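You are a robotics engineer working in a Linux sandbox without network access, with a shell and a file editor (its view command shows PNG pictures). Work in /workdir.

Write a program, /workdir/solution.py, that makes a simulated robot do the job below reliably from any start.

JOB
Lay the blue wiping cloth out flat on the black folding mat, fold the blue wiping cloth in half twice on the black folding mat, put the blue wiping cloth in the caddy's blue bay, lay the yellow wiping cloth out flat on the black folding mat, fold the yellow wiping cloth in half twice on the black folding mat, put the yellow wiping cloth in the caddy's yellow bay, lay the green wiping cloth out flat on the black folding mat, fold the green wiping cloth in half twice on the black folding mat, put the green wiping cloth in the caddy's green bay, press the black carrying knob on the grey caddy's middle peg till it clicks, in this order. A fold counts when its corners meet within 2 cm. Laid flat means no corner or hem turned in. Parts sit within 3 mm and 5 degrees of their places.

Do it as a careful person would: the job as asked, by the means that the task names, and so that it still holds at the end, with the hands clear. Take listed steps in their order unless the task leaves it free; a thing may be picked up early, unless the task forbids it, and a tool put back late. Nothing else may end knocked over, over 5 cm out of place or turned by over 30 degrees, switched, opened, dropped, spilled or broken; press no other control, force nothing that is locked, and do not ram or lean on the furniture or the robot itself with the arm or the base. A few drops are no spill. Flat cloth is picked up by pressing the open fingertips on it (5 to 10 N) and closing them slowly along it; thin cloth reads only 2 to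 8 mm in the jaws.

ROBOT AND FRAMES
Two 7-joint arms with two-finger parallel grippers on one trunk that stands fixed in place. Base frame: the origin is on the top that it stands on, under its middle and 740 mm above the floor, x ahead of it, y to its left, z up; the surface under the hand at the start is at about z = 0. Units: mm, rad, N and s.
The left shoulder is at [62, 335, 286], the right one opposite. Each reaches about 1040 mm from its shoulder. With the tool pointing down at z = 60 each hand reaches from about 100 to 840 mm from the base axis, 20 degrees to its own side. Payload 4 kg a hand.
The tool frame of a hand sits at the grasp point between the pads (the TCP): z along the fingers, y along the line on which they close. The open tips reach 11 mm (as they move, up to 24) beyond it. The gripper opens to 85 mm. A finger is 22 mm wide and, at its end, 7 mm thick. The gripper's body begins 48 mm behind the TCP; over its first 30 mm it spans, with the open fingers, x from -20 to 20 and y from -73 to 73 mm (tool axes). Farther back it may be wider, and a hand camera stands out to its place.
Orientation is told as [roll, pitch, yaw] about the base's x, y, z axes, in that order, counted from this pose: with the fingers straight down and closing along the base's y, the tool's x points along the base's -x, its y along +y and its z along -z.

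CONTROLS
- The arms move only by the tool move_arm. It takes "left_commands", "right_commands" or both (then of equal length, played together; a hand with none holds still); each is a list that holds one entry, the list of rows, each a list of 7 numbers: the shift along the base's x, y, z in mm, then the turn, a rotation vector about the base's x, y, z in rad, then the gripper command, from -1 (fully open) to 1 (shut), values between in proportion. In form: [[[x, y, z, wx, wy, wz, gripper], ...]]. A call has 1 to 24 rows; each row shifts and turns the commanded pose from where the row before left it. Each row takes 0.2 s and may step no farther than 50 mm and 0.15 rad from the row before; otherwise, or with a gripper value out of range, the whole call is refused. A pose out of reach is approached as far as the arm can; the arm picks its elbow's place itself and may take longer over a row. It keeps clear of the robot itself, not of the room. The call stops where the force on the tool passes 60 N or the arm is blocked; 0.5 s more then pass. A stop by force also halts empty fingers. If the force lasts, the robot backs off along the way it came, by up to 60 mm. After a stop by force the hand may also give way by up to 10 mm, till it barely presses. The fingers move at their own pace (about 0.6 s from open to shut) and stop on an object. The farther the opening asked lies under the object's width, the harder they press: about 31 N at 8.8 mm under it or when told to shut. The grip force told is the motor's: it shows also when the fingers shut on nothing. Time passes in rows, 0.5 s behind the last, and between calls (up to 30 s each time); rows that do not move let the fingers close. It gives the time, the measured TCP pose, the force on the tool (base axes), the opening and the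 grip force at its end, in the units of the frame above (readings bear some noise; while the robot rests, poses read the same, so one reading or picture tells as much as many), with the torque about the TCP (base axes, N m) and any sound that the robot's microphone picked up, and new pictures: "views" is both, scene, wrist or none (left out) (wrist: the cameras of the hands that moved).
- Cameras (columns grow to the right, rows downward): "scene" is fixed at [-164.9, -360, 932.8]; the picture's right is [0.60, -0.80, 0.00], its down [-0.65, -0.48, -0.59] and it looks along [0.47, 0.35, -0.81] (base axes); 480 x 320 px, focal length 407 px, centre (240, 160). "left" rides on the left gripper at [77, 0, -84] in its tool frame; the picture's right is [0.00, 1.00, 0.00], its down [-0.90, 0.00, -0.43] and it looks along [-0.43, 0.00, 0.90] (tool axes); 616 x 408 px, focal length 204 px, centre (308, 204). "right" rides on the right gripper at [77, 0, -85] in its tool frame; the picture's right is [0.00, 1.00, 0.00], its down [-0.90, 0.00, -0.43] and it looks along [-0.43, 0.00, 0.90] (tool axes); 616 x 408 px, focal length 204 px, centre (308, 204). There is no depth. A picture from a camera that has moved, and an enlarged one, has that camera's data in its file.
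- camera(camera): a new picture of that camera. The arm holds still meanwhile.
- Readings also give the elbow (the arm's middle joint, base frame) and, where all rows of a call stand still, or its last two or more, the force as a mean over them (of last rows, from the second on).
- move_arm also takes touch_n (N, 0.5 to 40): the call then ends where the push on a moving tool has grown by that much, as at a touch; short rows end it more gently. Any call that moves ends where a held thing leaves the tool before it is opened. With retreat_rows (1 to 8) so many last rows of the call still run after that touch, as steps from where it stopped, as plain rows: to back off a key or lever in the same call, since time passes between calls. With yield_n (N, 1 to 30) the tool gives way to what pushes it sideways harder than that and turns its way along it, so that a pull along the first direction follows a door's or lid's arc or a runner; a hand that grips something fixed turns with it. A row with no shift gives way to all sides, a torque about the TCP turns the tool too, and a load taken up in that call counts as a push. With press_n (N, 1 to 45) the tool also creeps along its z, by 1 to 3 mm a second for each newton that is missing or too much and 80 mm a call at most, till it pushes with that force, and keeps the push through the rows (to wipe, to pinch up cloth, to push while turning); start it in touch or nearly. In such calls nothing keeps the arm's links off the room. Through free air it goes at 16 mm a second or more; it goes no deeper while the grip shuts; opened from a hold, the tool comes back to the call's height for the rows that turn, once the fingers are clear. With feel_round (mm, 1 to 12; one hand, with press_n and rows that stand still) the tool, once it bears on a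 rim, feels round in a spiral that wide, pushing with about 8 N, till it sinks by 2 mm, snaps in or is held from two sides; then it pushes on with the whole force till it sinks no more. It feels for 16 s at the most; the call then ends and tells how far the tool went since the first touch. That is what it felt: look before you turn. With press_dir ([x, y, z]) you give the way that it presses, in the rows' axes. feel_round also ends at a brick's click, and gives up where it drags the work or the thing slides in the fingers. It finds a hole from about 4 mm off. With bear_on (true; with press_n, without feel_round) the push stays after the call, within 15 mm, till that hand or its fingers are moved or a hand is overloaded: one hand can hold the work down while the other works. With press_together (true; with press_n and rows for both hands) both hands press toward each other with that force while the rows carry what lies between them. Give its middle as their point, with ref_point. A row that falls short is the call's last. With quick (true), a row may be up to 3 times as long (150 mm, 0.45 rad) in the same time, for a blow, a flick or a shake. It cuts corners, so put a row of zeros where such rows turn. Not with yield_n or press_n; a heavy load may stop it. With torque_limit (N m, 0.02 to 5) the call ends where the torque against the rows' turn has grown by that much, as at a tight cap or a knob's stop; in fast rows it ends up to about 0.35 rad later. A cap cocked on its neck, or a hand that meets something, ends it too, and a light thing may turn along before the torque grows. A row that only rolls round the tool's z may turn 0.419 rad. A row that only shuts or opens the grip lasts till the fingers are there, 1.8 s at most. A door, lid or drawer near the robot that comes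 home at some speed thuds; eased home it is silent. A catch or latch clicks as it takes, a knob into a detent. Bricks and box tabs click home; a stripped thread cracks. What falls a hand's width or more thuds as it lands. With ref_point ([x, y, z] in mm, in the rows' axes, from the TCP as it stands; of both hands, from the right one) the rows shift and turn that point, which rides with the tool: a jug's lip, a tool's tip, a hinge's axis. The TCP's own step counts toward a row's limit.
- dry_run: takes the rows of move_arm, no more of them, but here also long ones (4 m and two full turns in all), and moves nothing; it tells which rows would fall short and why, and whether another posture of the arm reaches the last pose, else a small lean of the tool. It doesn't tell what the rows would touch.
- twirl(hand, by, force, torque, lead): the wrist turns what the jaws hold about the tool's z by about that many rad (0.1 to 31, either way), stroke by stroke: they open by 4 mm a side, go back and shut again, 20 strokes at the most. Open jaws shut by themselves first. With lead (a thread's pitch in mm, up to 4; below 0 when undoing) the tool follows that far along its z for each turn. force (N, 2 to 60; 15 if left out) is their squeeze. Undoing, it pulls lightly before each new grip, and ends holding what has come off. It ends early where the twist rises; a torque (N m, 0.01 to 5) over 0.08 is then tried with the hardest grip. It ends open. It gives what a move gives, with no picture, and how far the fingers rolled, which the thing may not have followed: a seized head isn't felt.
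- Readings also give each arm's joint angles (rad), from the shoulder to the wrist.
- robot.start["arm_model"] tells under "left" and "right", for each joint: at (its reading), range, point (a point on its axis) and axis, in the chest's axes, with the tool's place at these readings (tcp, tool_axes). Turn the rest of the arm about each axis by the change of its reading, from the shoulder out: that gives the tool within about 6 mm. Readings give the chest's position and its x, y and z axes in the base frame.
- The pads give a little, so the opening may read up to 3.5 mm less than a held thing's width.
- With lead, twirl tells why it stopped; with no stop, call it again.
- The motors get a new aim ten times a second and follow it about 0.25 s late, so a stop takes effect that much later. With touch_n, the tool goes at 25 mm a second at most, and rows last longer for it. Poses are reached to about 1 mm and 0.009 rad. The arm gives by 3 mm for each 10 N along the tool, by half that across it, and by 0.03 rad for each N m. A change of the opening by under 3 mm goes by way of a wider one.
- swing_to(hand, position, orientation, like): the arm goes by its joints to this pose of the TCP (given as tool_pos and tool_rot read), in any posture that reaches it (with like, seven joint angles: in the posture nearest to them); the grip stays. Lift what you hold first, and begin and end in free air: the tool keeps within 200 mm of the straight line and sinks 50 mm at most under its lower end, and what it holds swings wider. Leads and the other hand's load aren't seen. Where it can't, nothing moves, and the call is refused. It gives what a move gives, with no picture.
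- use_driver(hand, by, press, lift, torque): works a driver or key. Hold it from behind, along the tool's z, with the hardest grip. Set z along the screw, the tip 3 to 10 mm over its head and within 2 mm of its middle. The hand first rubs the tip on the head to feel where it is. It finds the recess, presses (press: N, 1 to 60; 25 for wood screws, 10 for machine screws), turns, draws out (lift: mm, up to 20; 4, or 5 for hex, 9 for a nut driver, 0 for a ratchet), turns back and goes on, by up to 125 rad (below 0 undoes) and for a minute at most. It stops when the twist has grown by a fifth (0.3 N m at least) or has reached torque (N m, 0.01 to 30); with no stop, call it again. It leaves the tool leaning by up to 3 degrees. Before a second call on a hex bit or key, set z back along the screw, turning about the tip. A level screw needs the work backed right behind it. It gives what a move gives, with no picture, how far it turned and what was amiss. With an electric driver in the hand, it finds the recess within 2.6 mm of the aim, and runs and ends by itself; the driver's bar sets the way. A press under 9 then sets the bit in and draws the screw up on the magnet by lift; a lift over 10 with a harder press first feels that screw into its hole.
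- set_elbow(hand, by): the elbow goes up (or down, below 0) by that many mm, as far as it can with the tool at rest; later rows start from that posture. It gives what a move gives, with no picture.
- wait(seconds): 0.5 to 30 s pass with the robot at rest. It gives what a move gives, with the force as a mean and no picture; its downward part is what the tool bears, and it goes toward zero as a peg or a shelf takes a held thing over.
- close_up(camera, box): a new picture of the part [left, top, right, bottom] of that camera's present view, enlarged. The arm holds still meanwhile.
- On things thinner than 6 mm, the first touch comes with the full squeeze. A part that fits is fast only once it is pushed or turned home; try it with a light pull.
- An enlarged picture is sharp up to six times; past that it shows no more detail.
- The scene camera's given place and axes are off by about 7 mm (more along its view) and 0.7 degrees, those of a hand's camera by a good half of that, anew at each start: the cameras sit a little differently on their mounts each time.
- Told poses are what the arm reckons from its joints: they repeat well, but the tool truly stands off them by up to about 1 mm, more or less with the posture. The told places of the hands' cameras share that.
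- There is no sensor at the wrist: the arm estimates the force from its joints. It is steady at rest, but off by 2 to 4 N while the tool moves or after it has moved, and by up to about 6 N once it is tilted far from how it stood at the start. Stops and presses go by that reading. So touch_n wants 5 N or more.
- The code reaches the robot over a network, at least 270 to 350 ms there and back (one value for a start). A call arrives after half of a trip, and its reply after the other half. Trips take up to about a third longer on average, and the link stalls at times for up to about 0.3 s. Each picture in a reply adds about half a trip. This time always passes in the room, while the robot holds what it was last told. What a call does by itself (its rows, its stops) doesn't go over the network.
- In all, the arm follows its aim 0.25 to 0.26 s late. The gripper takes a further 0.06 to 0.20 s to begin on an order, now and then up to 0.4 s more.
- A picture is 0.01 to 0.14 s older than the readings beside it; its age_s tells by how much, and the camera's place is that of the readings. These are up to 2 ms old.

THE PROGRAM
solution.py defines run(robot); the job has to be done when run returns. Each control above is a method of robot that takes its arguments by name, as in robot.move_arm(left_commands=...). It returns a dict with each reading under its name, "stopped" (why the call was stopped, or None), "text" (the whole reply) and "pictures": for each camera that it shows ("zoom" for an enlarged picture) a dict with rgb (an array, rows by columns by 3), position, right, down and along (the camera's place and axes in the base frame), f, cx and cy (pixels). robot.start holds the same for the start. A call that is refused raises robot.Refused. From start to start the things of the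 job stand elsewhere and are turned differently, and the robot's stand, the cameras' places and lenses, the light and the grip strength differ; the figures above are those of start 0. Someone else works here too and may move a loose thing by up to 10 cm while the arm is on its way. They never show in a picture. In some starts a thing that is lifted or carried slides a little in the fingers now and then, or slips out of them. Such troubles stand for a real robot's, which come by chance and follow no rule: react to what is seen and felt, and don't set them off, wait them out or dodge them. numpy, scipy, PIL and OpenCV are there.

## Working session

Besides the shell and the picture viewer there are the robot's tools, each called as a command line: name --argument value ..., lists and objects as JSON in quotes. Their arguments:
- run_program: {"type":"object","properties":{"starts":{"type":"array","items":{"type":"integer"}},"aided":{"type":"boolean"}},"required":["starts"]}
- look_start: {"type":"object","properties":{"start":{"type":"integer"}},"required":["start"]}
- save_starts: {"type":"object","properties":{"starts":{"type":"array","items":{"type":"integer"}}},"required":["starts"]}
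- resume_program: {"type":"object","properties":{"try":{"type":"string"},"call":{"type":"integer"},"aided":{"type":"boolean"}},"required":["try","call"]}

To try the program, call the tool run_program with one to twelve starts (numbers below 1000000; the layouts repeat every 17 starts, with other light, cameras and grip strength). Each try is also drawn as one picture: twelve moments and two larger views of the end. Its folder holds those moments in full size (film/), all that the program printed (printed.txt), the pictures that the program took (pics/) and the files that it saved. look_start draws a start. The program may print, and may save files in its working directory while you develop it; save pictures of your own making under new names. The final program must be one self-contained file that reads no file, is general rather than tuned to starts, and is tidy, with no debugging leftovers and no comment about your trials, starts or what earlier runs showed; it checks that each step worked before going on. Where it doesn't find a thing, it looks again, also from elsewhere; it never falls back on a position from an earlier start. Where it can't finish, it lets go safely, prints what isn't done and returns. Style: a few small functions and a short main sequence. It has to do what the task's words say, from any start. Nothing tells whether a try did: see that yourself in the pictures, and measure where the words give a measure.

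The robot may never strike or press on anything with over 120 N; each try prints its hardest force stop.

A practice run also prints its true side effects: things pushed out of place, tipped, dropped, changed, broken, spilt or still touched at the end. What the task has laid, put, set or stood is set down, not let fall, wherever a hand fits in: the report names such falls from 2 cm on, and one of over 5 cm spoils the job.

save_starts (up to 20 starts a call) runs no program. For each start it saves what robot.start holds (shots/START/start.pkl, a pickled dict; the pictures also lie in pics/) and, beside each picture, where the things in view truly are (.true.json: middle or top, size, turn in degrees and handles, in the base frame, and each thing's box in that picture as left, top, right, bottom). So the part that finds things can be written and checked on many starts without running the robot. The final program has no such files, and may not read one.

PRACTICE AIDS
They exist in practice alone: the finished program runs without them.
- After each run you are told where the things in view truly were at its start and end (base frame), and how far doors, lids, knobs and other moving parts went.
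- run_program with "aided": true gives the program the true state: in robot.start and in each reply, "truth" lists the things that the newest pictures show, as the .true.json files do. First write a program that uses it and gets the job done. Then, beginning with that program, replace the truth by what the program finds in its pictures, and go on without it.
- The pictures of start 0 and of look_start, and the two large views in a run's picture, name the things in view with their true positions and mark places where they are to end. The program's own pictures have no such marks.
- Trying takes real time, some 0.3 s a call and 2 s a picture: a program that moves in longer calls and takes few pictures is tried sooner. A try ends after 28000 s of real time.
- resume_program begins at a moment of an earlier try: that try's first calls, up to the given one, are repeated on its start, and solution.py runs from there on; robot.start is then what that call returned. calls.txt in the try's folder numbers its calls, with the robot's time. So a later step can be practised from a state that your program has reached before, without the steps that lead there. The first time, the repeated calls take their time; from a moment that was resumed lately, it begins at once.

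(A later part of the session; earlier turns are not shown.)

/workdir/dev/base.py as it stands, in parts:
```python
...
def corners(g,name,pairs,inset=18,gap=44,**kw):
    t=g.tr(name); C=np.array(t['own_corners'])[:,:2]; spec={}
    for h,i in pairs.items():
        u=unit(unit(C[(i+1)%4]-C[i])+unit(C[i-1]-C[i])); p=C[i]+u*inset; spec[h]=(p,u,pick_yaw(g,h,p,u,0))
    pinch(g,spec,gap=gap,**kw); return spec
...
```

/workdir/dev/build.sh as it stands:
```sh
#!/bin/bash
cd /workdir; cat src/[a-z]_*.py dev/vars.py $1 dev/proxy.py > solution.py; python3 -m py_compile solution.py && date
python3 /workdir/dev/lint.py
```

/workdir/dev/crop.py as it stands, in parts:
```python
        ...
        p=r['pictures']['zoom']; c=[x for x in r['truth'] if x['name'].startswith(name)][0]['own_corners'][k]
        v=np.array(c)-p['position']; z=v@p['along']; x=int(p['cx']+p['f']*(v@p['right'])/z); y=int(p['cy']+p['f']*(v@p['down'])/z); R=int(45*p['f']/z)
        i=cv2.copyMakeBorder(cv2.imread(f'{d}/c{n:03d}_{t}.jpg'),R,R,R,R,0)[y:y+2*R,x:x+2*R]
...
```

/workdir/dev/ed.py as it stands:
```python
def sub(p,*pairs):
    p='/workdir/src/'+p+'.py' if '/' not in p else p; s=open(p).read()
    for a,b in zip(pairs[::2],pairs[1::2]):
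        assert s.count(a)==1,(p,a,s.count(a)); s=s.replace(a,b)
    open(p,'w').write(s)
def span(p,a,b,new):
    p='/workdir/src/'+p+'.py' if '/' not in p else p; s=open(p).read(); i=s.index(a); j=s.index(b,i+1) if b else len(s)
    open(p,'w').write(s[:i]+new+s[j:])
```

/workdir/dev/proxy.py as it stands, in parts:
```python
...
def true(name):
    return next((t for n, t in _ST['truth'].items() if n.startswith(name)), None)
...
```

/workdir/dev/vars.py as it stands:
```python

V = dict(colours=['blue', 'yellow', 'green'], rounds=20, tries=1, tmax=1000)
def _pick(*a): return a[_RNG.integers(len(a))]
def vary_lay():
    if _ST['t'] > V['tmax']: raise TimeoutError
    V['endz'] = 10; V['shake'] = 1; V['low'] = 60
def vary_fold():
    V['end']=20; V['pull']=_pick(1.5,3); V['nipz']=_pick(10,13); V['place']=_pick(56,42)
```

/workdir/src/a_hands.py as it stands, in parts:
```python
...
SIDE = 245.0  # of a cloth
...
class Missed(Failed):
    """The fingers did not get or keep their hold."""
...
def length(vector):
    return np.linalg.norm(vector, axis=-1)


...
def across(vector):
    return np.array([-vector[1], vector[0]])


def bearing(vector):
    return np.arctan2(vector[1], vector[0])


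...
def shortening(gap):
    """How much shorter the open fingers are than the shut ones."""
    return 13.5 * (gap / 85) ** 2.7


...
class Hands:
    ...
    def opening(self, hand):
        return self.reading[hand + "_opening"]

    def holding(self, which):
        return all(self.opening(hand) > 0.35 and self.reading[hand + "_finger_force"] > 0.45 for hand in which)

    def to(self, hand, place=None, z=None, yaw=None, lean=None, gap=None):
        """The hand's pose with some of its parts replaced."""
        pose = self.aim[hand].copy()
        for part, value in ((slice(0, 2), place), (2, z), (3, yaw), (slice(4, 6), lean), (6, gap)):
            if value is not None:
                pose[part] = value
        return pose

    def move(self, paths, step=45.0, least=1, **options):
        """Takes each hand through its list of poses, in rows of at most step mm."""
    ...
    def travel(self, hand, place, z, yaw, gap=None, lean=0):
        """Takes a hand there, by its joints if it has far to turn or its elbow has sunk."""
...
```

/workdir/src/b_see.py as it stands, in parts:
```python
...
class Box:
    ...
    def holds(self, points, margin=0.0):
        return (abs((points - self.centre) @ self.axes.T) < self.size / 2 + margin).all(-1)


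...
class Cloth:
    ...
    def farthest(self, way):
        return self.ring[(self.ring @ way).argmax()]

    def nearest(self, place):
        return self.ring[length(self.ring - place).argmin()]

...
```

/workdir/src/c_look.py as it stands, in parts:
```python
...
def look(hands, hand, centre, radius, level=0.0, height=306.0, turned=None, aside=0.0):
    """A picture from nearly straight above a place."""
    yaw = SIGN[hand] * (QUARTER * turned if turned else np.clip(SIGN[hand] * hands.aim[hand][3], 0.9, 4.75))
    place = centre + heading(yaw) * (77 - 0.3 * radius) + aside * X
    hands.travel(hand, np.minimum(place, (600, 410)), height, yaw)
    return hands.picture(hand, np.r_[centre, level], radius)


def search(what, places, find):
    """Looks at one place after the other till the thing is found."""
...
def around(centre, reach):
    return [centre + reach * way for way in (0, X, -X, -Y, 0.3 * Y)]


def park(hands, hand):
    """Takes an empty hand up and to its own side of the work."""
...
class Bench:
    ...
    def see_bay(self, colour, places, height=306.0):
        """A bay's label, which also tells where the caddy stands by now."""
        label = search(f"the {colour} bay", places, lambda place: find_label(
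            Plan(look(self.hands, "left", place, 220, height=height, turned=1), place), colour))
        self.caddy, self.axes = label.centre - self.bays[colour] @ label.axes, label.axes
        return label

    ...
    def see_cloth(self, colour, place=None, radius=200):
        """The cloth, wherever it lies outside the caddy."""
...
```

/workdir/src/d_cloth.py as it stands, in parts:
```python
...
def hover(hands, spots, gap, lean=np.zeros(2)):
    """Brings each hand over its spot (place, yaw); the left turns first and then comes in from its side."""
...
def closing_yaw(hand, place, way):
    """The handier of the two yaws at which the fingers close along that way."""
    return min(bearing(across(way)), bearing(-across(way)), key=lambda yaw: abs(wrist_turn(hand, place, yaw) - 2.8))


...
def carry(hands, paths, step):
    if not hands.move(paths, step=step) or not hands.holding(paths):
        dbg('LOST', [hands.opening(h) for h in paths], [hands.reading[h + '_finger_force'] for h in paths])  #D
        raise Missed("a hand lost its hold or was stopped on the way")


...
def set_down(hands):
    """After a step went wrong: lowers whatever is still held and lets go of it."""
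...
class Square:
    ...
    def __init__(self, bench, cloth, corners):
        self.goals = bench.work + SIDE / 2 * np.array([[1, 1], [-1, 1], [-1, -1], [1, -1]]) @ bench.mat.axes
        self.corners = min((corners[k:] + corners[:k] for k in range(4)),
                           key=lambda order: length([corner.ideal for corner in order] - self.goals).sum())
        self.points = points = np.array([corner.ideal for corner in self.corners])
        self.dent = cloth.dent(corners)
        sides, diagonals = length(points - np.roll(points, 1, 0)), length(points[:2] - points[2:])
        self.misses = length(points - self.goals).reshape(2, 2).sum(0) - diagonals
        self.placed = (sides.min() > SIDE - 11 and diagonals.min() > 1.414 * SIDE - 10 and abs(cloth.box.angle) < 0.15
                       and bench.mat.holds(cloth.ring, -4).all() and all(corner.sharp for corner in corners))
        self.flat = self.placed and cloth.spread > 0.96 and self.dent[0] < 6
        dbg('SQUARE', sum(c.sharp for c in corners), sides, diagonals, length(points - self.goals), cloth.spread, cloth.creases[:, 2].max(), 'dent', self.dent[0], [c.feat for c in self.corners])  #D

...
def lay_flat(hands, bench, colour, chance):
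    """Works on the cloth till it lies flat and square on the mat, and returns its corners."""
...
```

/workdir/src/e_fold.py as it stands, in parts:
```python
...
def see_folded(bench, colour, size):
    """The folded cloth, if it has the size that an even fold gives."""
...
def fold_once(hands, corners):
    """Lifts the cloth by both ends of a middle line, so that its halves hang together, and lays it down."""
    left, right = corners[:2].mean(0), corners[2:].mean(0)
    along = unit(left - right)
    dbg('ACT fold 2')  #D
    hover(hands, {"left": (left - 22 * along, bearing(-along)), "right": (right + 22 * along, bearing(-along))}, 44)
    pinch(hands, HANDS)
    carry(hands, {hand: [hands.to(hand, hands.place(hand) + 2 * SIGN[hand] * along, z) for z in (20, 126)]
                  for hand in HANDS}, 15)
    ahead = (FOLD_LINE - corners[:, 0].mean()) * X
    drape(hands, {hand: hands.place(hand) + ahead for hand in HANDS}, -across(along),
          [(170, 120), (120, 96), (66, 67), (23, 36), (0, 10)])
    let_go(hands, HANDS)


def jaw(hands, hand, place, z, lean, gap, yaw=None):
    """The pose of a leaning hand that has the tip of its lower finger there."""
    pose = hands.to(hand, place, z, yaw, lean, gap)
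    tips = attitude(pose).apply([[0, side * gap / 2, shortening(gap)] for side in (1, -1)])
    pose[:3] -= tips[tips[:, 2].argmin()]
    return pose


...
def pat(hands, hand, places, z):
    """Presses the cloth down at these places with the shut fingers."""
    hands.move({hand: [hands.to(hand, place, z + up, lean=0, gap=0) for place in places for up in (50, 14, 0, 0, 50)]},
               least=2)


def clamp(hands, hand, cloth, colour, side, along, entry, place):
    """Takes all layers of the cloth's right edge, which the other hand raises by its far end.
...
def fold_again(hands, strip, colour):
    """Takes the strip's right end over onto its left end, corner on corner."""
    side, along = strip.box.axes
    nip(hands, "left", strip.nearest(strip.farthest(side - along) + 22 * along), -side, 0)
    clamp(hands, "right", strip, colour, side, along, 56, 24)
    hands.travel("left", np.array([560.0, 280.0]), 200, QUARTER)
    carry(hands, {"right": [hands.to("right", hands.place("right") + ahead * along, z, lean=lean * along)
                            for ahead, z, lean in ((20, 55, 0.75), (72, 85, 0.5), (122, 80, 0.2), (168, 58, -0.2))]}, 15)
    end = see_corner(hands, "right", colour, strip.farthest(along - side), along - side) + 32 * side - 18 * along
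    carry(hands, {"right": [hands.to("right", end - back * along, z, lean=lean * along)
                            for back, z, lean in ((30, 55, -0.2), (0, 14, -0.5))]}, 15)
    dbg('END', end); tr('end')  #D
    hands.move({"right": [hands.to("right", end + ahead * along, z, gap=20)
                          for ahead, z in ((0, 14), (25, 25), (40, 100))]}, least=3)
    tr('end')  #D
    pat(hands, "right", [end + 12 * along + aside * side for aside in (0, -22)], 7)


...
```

```bash
cd /workdir && cat dev/t14.py | head -30; cat dev/n.py
```

```text
import glob,sys,numpy as np
for d in sorted(glob.glob(f'runs/{sys.argv[1]}*')):
    k=0
    for l in open(d+'/log.txt'):
        w=l.split() or ['']
        if 'TRUTH knob' in l: continue
        if 'ACT fold' in l: k=1
        if k and 'TRUTH' in l: c=np.array(eval(w[3]),float)
        if k==1 and 'TRUTH' in l and w[2]=='up': u=c
        if k==1 and 'TRUTH' in l and w[2]=='folded':
            o=np.argsort(c[:,1]); r=sorted(o[:2],key=lambda i:-u[i,0]); le=sorted(o[2:],key=lambda i:-u[i,0]); order=[le[0],le[1],r[1],r[0]]; k=2
        if 'ACT stow' in l: k=3; out=[d.split('start')[1],*w[2:]]
        if k==3 and w[0] in('PINCHED','CLAMP','GRIP'): out+=[w[1]]
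        if k==3 and 'TRUTH' in l and w[2] in('pinch','clamp','comb','laid','bay'):
            e=(c[order][1:]-c[order][0]).round().astype(int)
            out+=['|',w[2][0]]+[','.join(map(str,v)) for v in e]
            if w[2]=='bay':
                if len(sys.argv)<3 or out[1] in sys.argv[2]: print(*out)
                k=0
V['tmax']=420; V['colours']=['blue']
def press_knob_on(h,b): raise TimeoutError
S=[(-12,25,30,.3),(-12,3.6,30,.3)]
NIPS=dict(a=S+[(3,3.6,26,.3),(3,3.6,24,.3),(9,11,15,.3),(14,10,0,.3)],
 b=S+[(3,3.6,30,.3),(3,3.6,30,.3),(9,10,28,.6),(12,11,24,.9),(13,10,0,.9)],
 c=[(-12,25,44,.3),(-12,3.6,44,.3),(10,3.6,44,.3),(10,3.6,44,.3),(17,10,36,.6),(21,11,26,.9),(22,10,0,.9)])
def put_away(hands,bench,colour,chance):
    c=lay_flat(hands,bench,colour,chance); vary_fold(); V['end']=_pick(20,14); fold_once(hands,c); strip=see_folded(bench, colour, (SIDE / 2, SIDE + 4))
    def cs(): return np.array(true('blue')['own_corners'],float)
    top=cs()[:,1]<cs()[:,1].mean()
    def off(): return (cs()[top].mean(0)-cs()[~top].mean(0))[:2]
    def sp(): return int(np.linalg.norm(cs()[:,None]-cs(),axis=2).max())
    fold_again(hands,strip,colour)
    kinds=list(_RNG.permutation(['Mb','Mc','Fb','Fc','Gb','Gc']))*2
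    for kind in kinds:
        if _ST['t']>640: break
        tag('p'); pack=bench.see_cloth('blue',radius=160); tag(''); side,along=pack.box.axes; M=pack.farthest(side-along)
        if length(off())>11:
            o=off(); s0=sp(); p=cs()[top].mean(0)[:2]+45*(side-along); b0=cs()[~top].mean(0)[:2]
            hover(hands,{'right':(p,-QUARTER)},0); hands.move({'right':[hands.to('right',z=25),hands.to('right',z=11)]},least=2)
            hands.move({'right':[hands.to('right'),hands.to('right',p-0.8*o)]},step=4,least=3,press_n=3); hands.move({'right':[hands.to('right',z=110)]})
            tag('p'); pack=bench.see_cloth('blue',radius=160); tag(''); side,along=pack.box.axes; M=pack.farthest(side-along)
            dbg('RES stroke',o,off(),'b',cs()[~top].mean(0)[:2]-b0,'sp',s0,sp())
        if sp()>30 or abs(pack.box.angle)>.4: break
        edge,inward={'M':(M,unit(along-side)),'F':(pack.nearest(M-20*side-10*along),along),'G':(pack.nearest(M+20*along+10*side),-side)}[kind[0]]
        o0,b0,s0=off(),cs()[~top].mean(0)[:2],sp(); out=['RES',kind,o0,'z',int(true('blue')['top_z'])]
        try:
            hands.travel("left", pack.centre + 100 * side + 240 * along, 150, bearing(-along))
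            course=NIPS[kind[1]]; hand='right'
            hover(hands, {hand: (edge, bearing(across(inward)))}, course[0][2], 0.3 * inward)
            hands.move({hand: [jaw(hands, hand, edge + a * inward, z, l * inward, g) for a,z,g,l in course+course[-1:]]}, least=3)
            out+=['g',hands.opening(hand),off()-o0]
            if not hands.holding([hand]): raise Missed('nip')
            clamp(hands, "left", pack, colour, -along, -side, 66, 60)
            out+=['c',hands.opening('left'),off()-o0]
            p=hands.place('left'); b1=cs()[~top].mean(0)[:2]
            carry(hands,{'left':[hands.to('left',p-40*side,85,lean=-.7*side)]},15); out+=['up',off()-o0]
            carry(hands,{'left':[hands.to('left',np.array([378.,-30]),12,lean=-.6*side)]},15); let_go(hands,['left'],20)
            out+=['laid',off()-o0,'sp',s0,sp()]
            pat(hands,'left',[np.array([385.,-30])],8)
        except (Failed,hands.robot.Refused) as e:
            out+=['FAIL',str(e)[:90]]; set_down(hands)
        dbg(*[np.round(v).astype(int).tolist().__str__().replace(' ','') if isinstance(v,np.ndarray) else v for v in out])
```

```bash
cd /workdir && cat dev/crop.py; cat > dev/lib.py <<'EOF'
import glob,sys,pickle,numpy as np,cv2,re
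src=''.join(open(f).read() for f in sorted(glob.glob('/workdir/src/[a-z]_*.py')))
exec(src)
def dbg(*a): pass
def tag(*a): pass
def tr(*a): pass
def pics(pattern,tagre):
    for d in sorted(glob.glob('/workdir/runs/'+pattern+'*')):
        try: rec=pickle.load(open(d+'/log.pkl','rb'))
        except Exception: continue
        T={}
        for n,t,r in rec:
            T.update({x['name']:x for x in r.get('truth') or []})
            if r['pictures'] and re.search(tagre,t):
                p=dict(r['pictures']['zoom']); im=cv2.imread(f'{d}/c{n:03d}_{t}.jpg')
                if im is None: continue
                p['rgb']=im[:,:,::-1]
                for k in ('position','right','down','along'): p[k]=np.array(p[k],float)
                yield d.split('/')[-1],n,t,p,dict(T),r
def corners_of(T,colour): return np.array(next(v for k,v in T.items() if k.startswith(colour))['own_corners'],float)
def sheet(ims,cols,name='v/a.png'):
    h,w=ims[0].shape[:2]; ims=list(ims)+[np.zeros_like(ims[0])]*(-len(ims)%cols)
    cv2.imwrite('/workdir/'+name,np.vstack([np.hstack(ims[i:i+cols]) for i in range(0,len(ims),cols)]))
def proj(p,P):
    r=P-p['position']; return np.c_[r@p['right'],r@p['down']]/(r@p['along'])[:,None]*p['f']+(p['cx'],p['cy'])
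EOF
cat > /tmp/a.py <<'EOF'
exec(open('/workdir/dev/lib.py').read())
ims=[]
for d,n,t,p,T,r in pics('091','_bay'):
    c=corners_of(T,t.split('_')[0]); sp=length(c[:,None]-c).max()
    if 0 and sp<15: continue
    uv=proj(p,c); m=uv.mean(0); s=p['f']/((c.mean(0)-p['position'])@p['along'])*50
    im=cv2.getRectSubPix(np.ascontiguousarray(p['rgb'][:,:,::-1]),(int(2*s),int(2*s)),tuple(m)); k=250/im.shape[0]
    im=cv2.resize(im,(250,250),interpolation=cv2.INTER_CUBIC); im=np.uint8(np.clip(im*1.6,0,255))
    for q in (uv-m)*k+125: cv2.circle(im,tuple(q.astype(int)),2,(0,0,255),-1)
    cv2.putText(im,f'{d[9:]} {n} sp{sp:.0f} {2*s:.0f}px',(2,12),0,.45,(255,255,255),1); ims.append((sp,im))
ims.sort(key=lambda a:a[0]); print(len(ims)); sheet([i for _,i in ims][-24:],6)
EOF
python3 /tmp/a.py
```

```text
import pickle,sys,cv2,glob,numpy as np
d,name,k=sys.argv[1],sys.argv[2],int(sys.argv[3]); ims=[]
for n,t,r in pickle.load(open(d+'/log.pkl','rb')):
    if t==name+'_see' and r['pictures']:
        p=r['pictures']['zoom']; c=[x for x in r['truth'] if x['name'].startswith(name)][0]['own_corners'][k]
        v=np.array(c)-p['position']; z=v@p['along']; x=int(p['cx']+p['f']*(v@p['right'])/z); y=int(p['cy']+p['f']*(v@p['down'])/z); R=int(45*p['f']/z)
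        i=cv2.copyMakeBorder(cv2.imread(f'{d}/c{n:03d}_{t}.jpg'),R,R,R,R,0)[y:y+2*R,x:x+2*R]
        if not i.size: continue
        i=cv2.resize(i,(200,200),interpolation=cv2.INTER_CUBIC); i=np.uint8(np.clip(i*1.5,0,255)); cv2.putText(i,f'{n} z{c[2]:.0f}',(2,14),0,.5,(0,0,255)); ims.append(i)
ims=[ims[j] for j in eval(sys.argv[4])]
cv2.imwrite('v/a.png',np.vstack([np.hstack(ims[j:j+6]) for j in range(0,len(ims),6)]))
33
```

View /workdir/v/a.png

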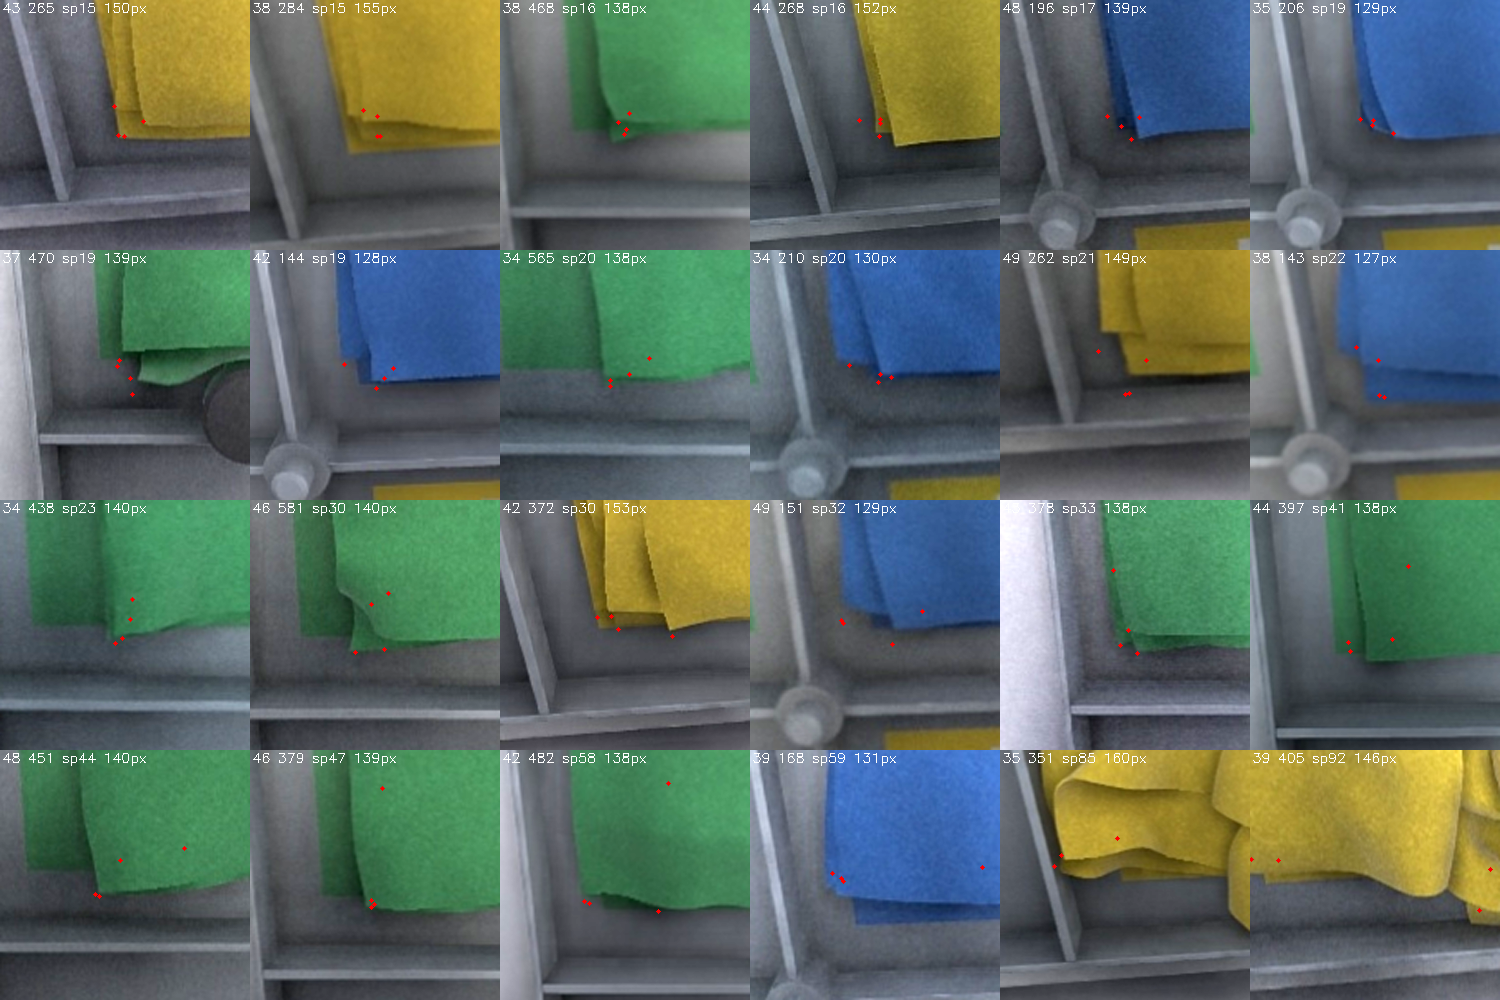

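```bash
cd /workdir && cat > dev/t19.py <<'EOF'
import glob,sys,numpy as np
def f(e): return ' '.join(','.join(map(str,v)) for v in np.round(e).astype(int))
for d in sorted(sum((glob.glob(f'runs/{a}*') for a in sys.argv[1].split(',')),[])):
    k=0
    for l in open(d+'/log.txt'):
        w=l.split() or ['']
        if 'TRUTH knob' in l: continue
        if 'ACT fold' in l: k=1
        if k and 'TRUTH' in l and w[1] in('blue','yellow','green'): c=np.array(eval(w[3]),float); col=w[1]; sp=int(np.linalg.norm(c[:,None]-c,axis=2).max())
        if k==1 and 'TRUTH' in l and w[2]=='up': u=c
        if k==1 and 'TRUTH' in l and w[2]=='folded':
            o=np.argsort(c[:,1]); r=sorted(o[:2],key=lambda i:-u[i,0]); le=sorted(o[2:],key=lambda i:-u[i,0]); order=[le[0],le[1],r[1],r[0]]; k=2
        if 'ACT stow' in l: k=3; e0=c[order][1:,:2]-c[order][0,:2]; out=[d[6:8]+':'+d.split('start')[1],col[0],*w[2:],sp]
        if k==3 and w[0] in('CLAMP','GRIP'): out+=[w[0][0]+w[1][:3]]
        if k==3 and 'TRUTH' in l and w[2] in('clamp','up','laid','bay'):
            e=c[order][1:,:2]-c[order][0,:2]
            out+=['|',w[2][0]+str(sp)]+([f(e-e0)] if w[2] in('clamp','bay') else [])
            if w[2]=='bay':
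                if len(sys.argv)<3 or col[0] in sys.argv[2]: print(*out,'z',int(np.ptp(c[:,2])))
                k=0
EOF
python3 dev/t19.py 089,090,091 by
```

```text
89:11 b 10 20 56 13 G1.5 C2.4 | c13 0,0 2,0 0,0 | u44 | l17 | b17 8,-5 -5,7 -6,8 z 9
89:14 b 10 20 56 10 G2.4 C2.8 | c18 0,0 10,-6 11,-5 | u26 | l19 | b19 10,-5 -4,-15 -5,-7 z 3
89:15 b 13 20 42 20 G2.0 C2.8 | c25 5,-3 21,-2 16,0 | u40 | l24 | b24 5,6 11,-19 -15,2 z 13
89:16 b 13 20 56 12 G1.7 C2.3 | c11 1,-2 -5,-2 2,-2 | u27 | l21 | b20 14,-7 2,-7 13,-18 z 6
89:16 y 13 20 56 11 G0.0 G3.2 C2.3 | c14 1,0 3,-2 -3,-2 | u24 | l14 | b13 8,-5 11,-8 -3,5 z 8
89:23 b 13 20 42 13 G0.0 G1.6 C2.4 | c23 3,-1 28,3 23,2 | u42 | l24 | b24 5,-5 9,-23 1,-17 z 12
89:28 b 13 20 56 17 G2.0 C2.4 | c15 -1,0 4,-4 1,-5 | u44 | l19 | b19 8,-4 11,-29 7,-24 z 3
89:28 y 13 20 42 21 G2.4 C2.4 | c28 0,-1 17,1 15,4 | u24 | l26 | b24 0,-1 7,-33 7,-18 z 20
89:28 y 10 20 56 11 G1.6 C2.4 | c12 -2,0 -3,1 -4,2 | u30 | l11 | b11 2,0 15,-2 4,4 z 5
89:3 b 10 20 42 15 G3.6 C2.8 | c13 2,-1 3,-2 1,-1 | u23 | l11 | b11 13,-5 19,2 14,8 z 8
89:3 y 10 20 42 11 G0.0 G0.0 G4.1 C3.6 | c17 1,-1 4,-3 1,-10 | u25 | l21 | b22 18,-1 17,-1 5,9 z 18
89:31 b 10 20 56 9 G2.1 C2.8 | c19 0,-1 16,0 14,-1 | u30 | l21 | b21 7,-3 -3,-14 -2,-12 z 7
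89:31 b 10 20 42 10 G2.4 C2.4 | c10 1,2 2,-1 -2,2 | u29 | l15 | b8 7,7 3,-2 2,12 z 5
89:31 b 10 20 56 6 G3.1 C2.4 | c9 -1,-1 2,0 0,1 | u16 | l13 | b12 0,-2 8,-9 5,-3 z 7
89:5 b 13 20 56 7 G0.0 G1.6 C2.4 | c15 3,-1 14,-3 11,-6 | u33 | l18 | b19 0,1 2,-17 -9,-10 z 7
89:5 y 13 20 56 10 G1.6 C2.4 | c18 4,-1 19,-4 12,-2 | u27 | l23 | b23 11,-4 10,-26 3,-16 z 8
89:7 b 10 20 56 10 G1.9 C2.9 | c19 0,3 16,-6 11,-4 | u26 | l21 | b21 -2,-1 -7,-19 -10,-1 z 6
89:7 y 10 20 42 13 G0.0 G1.9 C2.9 | c20 -1,0 17,-2 17,-1 | u26 | l21 | b20 -6,-1 -3,-18 -10,-3 z 8
91:34 b 22 G1.6 C2.4 | c21 0,0 0,-1 -5,-1 | u29 | l20 | b20 9,6 13,-11 -15,6 z 14
91:34 y 10 G0.0 G2.4 C2.4 | c14 0,0 3,-2 -6,-4 | u20 | l9 | b9 3,-2 3,-5 -6,9 z 5
91:35 b 17 G2.0 C2.3 | c18 0,0 -1,0 -4,-2 | u40 | l19 | b19 8,-3 2,1 -6,9 z 14
91:35 y 16 G0.0 G2.3 C2.0 | c25 3,0 8,-1 9,-15 | u82 | l83 | b85 27,-4 20,-7 -54,36 z 28
91:37 b 14 G1.9 C3.0 | c14 0,0 3,-2 1,-3 | u26 | l13 | b12 5,-1 14,-4 6,8 z 10
91:37 y 8 G1.9 C3.0 | c7 0,0 2,0 1,-1 | u14 | l6 | b6 7,-4 5,-6 5,-2 z 4
91:38 b 10 G0.0 G1.6 C2.3 | c18 1,-2 17,-3 17,1 | u33 | l22 | b22 4,1 8,-23 3,-8 z 2
91:38 y 10 G2.1 C2.3 | c11 0,1 5,-2 4,1 | u22 | l14 | b15 2,1 1,-17 -4,-7 z 8
91:39 b 11 G2.0 C2.8 | c11 0,1 -5,0 -2,0 | u43 | l59 | b59 60,8 52,4 56,-3 z 5
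91:39 y 13 G2.0 C2.0 | c41 0,-1 -5,-16 -33,-26 | u122 | l91 | b92 9,-3 -79,17 -90,13 z 5
91:42 b 15 G0.0 G2.0 C2.5 | c16 0,0 -1,1 -2,1 | u25 | l20 | b19 23,-7 13,13 13,8 z 13
91:42 y 30 G2.0 C2.8 | c30 1,-2 9,-4 7,-3 | u41 | l29 | b29 7,13 9,1 -12,31 z 8
91:43 b 9 G2.0 C2.3 | c8 0,0 1,-1 -1,-2 | u22 | l8 | b8 7,-6 6,-4 6,-1 z 5
91:43 y 14 G1.6 C2.3 | c15 2,-2 16,-5 10,-3 | u17 | l14 | b14 8,-2 10,-17 0,3 z 5
91:44 b 8 G2.0 C2.4 | c12 -1,0 -1,0 -8,-2 | u40 | l9 | b9 9,2 7,4 2,8 z 6
91:44 y 14 G2.0 C2.4 | c15 0,-1 -1,0 -5,-1 | u21 | l17 | b16 8,-8 -2,-1 -2,-2 z 14
91:46 b 7 G1.9 C2.4 | c7 0,0 -1,-1 -2,0 | u12 | l6 | b6 8,-5 6,-9 7,-2 z 3
91:46 y 8 G2.4 C2.7 | c8 -1,0 -3,0 -4,0 | u16 | l6 | b5 2,1 2,-4 -2,3 z 5
91:48 b 18 G2.5 C2.5 | c20 1,-1 0,-1 -3,0 | u26 | l16 | b16 20,-5 15,0 11,8 z 16
91:48 y 12 G2.0 C2.5 | c11 1,0 -1,0 -5,-3 | u20 | l12 | b12 8,-9 5,-16 1,-11 z 5
91:49 b 26 G2.5 C3.2 | c27 1,1 1,1 -1,0 | u35 | l32 | b32 42,5 40,6 29,33 z 4
91:49 y 17 G2.2 C2.5 | c20 0,-1 12,-7 11,-5 | u27 | l21 | b21 -2,4 2,-27 -13,-5 z 5
```

```bash
cd /workdir && cat > /tmp/a.py <<'EOF'
import glob,sys,numpy as np
R=[]
for d in sorted(sum((glob.glob(f'runs/{a}*') for a in ('085','086','087','088','089','090','091')),[])):
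    k=0; see=None
    for l in open(d+'/log.txt'):
        w=l.split() or ['']
        if 'TRUTH' in l and w[1] in('blue','yellow','green'):
            c=np.array(eval(w[3]),float)
            if w[2]=='see': see=c
            if k and w[2]=='folded' and see is not None:
                m=see.mean(0); o=[np.argmax((see-m)[:,:2]@v) for v in ((1,1),(-1,1),(-1,-1),(1,-1))]; s=see[o][:,:2]; e=c[o][:,:2]
                dd=np.linalg.norm(s[0]-s[2])-np.linalg.norm(s[1]-s[3]); sides=np.linalg.norm(s-np.roll(s,-1,0),axis=1)
                R.append([dd,sides[1]-sides[3],*(e[1]-e[0]),*(e[2]-e[3])]); k=0
        if 'ACT fold' in l: k=1
        if 'FAILED' in l: k=0
R=np.array(R); R=R[abs(R[:,2:]).max(1)<25]; print(len(R),R.mean(0).round(1),R.std(0).round(1))
sh=(R[:,3]+R[:,5])/2; print(np.corrcoef(np.c_[R[:,:2],sh,R[:,3]-R[:,5],R[:,2],R[:,4]].T).round(2)); p=np.polyfit(R[:,0],sh,1); print(p,(sh-np.polyval(p,R[:,0])).std(),sh.std())
EOF
python3 /tmp/a.py; grep -h "RES G" runs/090*/log.txt | cut -c1-150; grep -h "RES stroke" runs/090*/log.txt | head -5
```

```text
96 [ 0.5  0.6 -4.6 -0.6 -4.6  0.2] [8.  5.7 4.  4.7 3.2 5.1]
[[ 1.    0.08 -0.76  0.14  0.16 -0.4 ]
 [ 0.08  1.   -0.22  0.71 -0.24 -0.16]
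 [-0.76 -0.22  1.   -0.09  0.04  0.15]
 [ 0.14  0.71 -0.09  1.   -0.29 -0.13]
 [ 0.16 -0.24  0.04 -0.29  1.    0.  ]
 [-0.4  -0.16  0.15 -0.13  0.    1.  ]]
[-0.41037553  0.03070365] 2.7813765527066434 4.316495607735194
   RES Gb [-13,-3] z 20 g 2.30 [0,0] FAIL a corner of the blue cloth is not where it was
   RES Gc [-13,3] z 36 g 2.80 [0,2] c 5.30 [44,6] up [40,6] laid [15,-38] sp 19 87
   RES Gc [0,-16] z 21 g 2.00 [0,-2] c 2.00 [14,-8] up [-4,-8] laid [-6,-10] sp 29 44
   RES Gb [1,-10] z 22 g 1.60 [0,-2] c 3.50 [-21,-73] up [-28,-56] laid [-37,-62] sp 23 102
   RES Gc [1,15] z 21 g 2.80 [6,1] c 1.60 [40,9] up [30,10] laid [20,9] sp 21 40
   RES Gc [3,6] z 32 g 2.80 [-1,-2] c 4.50 [-26,-17] up [-42,-8] laid [-22,-20] sp 11 46
   RES Gb [4,8] z 23 g 0.80 [0,0] FAIL a hand lost its hold or was stopped on the way
   RES Gc [4,8] z 22 g 1.60 [0,-1] c 1.60 [-4,-3] up [-27,2] laid [-36,-2] sp 13 51
   RES Gc [2,4] z 22 g 1.90 [0,-1] c 3.20 [22,-11] up [-50,-22] laid [6,-14] sp 10 39
   RES Gc [-5,3] z 22 g 1.70 [1,1] c 3.60 [2,-1] up [-14,0] laid [-23,-4] sp 13 54
   RES Gb [5,12] z 18 g 2.10 [-4,-6] c 3.50 [1,-6] up [-30,-8] laid [-3,-9] sp 18 16
   RES stroke [20,24] [19,24] b [-10,-14] sp 53 53
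   RES stroke [-14,-1] [-14,-1] b [0,0] sp 23 23
   RES stroke [-13,-3] [-13,-3] b [0,0] sp 23 23
   RES stroke [-14,2] [-13,3] b [10,0] sp 21 19
   RES stroke [-22,-2] [-22,-2] b [18,4] sp 35 35
```

```bash
cd /workdir && cp -r src src_bak_0505 && cat > /tmp/e.py <<'EOF'
exec(open('dev/ed.py').read())
sub('e_fold','''    left, right = corners[:2].mean(0), corners[2:].mean(0)
''','''    left, right = corners[:2].mean(0) - 2 * X, corners[2:].mean(0) - 2 * X
''','+ 32 * side - 18 * along','+ 33 * side - 17 * along')
sub('d_cloth','''                       and bench.mat.holds(cloth.ring, -4).all() and all(corner.sharp for corner in corners))''',
'''                       and -5 < diagonals[1] - diagonals[0] < 18
                       and bench.mat.holds(cloth.ring, -4).all() and all(corner.sharp for corner in corners))''',
'''SIDE / 2 * np.array([[1, 1], [-1, 1], [-1, -1], [1, -1]]) @ bench.mat.axes''','''SIDE / 2 * np.array([[1, 0.985], [-1, 1.015], [-1, -0.985], [1, -1.015]]) @ bench.mat.axes''')
EOF
python3 /tmp/e.py; cat > dev/p.py <<'EOF'
V['tmax']=430; V['colours']=['blue']; V['tries']=2; V['pics']=0
def press_knob_on(h,b): raise TimeoutError
def slide(hands, centre, axes, goal):
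    side, along = axes
    place = centre - 35 * along
    hover(hands, {"right": (place, closing_yaw("right", place, side))}, 60)
    hands.move({"right": [hands.to("right", z=z - shortening(60)) for z in (28, 8)]}, step=35, least=2)
    hands.move({"right": [hands.to("right"), hands.to("right", place + goal - centre, yaw=hands.aim['right'][3]-bearing(side))]}, step=8, least=4, press_n=6)
    hands.move({"right": [hands.to("right", z=110)]})
NIPS=dict(a=[(-12,25,30,.3),(-12,3.6,30,.3),(3,3.6,30,.3),(3,3.6,30,.3),(9,10,26,.55),(12,11,22,.8),(14,10,0,.8)],
 b=[(-14,25,44,.3),(-14,3.6,44,.3),(9,3.6,44,.3),(9,3.6,44,.3),(16,10,36,.55),(20,11,26,.8),(21,10,0,.8)])
def lay_pack(hands,middle,way,yaw):
    course = [hands.to("left", middle + ahead * way, z, yaw, lean * way) for ahead, z, lean in
              ((50,190,.45),(48,130,.45),(42,100,.5),(18,84,.6),(-10,58,.65),(-30,32,.6),(-39,12,.45))]
    carry(hands, {"left": course[:2]}, 20); yield 'up'
    carry(hands, {"left": course[2:]}, 12); yield 'dn'
    hands.move({"left": [hands.to("left", middle + ahead * way, z, lean=lean*way, gap=20) for ahead, z, lean in ((-39, 13, .45), (-50, 22, .2), (-56, 45, 0), (-56,110,0))]}, least=3); yield 'go'
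    pat(hands, "left", [middle - 50 * way + aside * across(way) for aside in (-61+V['place'], -48)], 9); yield 'pat'
def put_away(hands,bench,colour,chance):
    c=lay_flat(hands,bench,colour,chance); fold_once(hands,c); strip=see_folded(bench, colour, (SIDE / 2, SIDE + 4))
    def cs(): return np.array(true('blue')['own_corners'],float)
    top=cs()[:,1]<cs()[:,1].mean()
    def off(): return (cs()[top].mean(0)-cs()[~top].mean(0))[:2]
    def sp(): return int(np.linalg.norm(cs()[:,None]-cs(),axis=2).max())
    fold_again(hands,strip,colour); goal=np.array([300.,-110]); s0=sp()
    slide(hands,strip.box.centre+61*strip.box.axes[1],strip.box.axes,goal); dbg('RES slide',s0,sp(),true('blue')['centre'])
    for trial in range(6):
        last=_ST['t']>500 or trial==3
        if last: bay=_pick('blue','yellow','yellow','green'); park(hands,'right'); label=bench.see_bay(bay, around(bench.caddy - 20 * Y, 70))
        tag('p'); pack=bench.see_cloth('blue',goal,radius=130); tag('')
        if length(pack.box.centre-goal)>18 or abs(pack.box.angle)>.2:
            slide(hands,pack.box.centre,pack.box.axes,goal); tag('p'); pack=bench.see_cloth('blue',goal,radius=130); tag('')
        side,along=pack.box.axes
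        if sp()>32: break
        kind=_pick('a','b'); V['place']=_pick(30,45)
        edge,inward=pack.nearest(pack.farthest(side+along)-22*along+10*side),-side
        o0=off(); out=['RES',kind,V['place'],pack.box.size,pack.box.filled,'sp',sp()]
        try:
            hands.travel("left", pack.centre + 40 * side + 260 * along, 150, 0.5)
            course=NIPS[kind]; hand='right'
            hover(hands, {hand: (edge, closing_yaw(hand,edge,inward))}, course[0][2], 0.3 * inward)
            hands.move({hand: [jaw(hands, hand, edge + a * inward, z, l * inward, g) for a,z,g,l in course+course[-1:]]}, least=3)
            out+=['g',hands.opening(hand),off()-o0]
            if not hands.holding([hand]): raise Missed('nip')
            V['pics']=trial==0
            clamp(hands, "left", pack, colour, side, -along, 56, V['place'])
            out+=['c',hands.opening('left'),off()-o0,sp()]
            carry(hands, {"left": [hands.to("left", hands.place("left") - back * along, z, lean=-lean * along) for back, z, lean in ((25, 60, 0.75), (60, 120, 0.5), (80, 190, 0.2))]}, 15)
            middle,way,yaw=goal,-Y,0.
            if last:
                park(hands,'right'); middle,way,yaw=label.centre,label.axes[1],np.pi+label.angle
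                hands.travel('left',np.array([middle[0],0.]),200,yaw); out+=[bay]
            for s in lay_pack(hands,middle,way,yaw): out+=[s,sp()]; tr(s)
            out+=[np.array(true('blue')['centre'][:2])-middle,'top',int(true('blue')['top_z'])]
            if last: tag('blue_bay'); look(hands, "left", label.centre, 130, height=240, turned=1); out+=['end',sp()]
        except (Failed,hands.robot.Refused) as e:
            out+=['FAIL',str(e)[:120]]; set_down(hands)
        dbg(*[np.round(v).astype(int).tolist().__str__().replace(' ','') if isinstance(v,np.ndarray) else v for v in out])
        if last: break
EOF
dev/build.sh dev/p.py
```

```text
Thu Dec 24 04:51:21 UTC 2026
```

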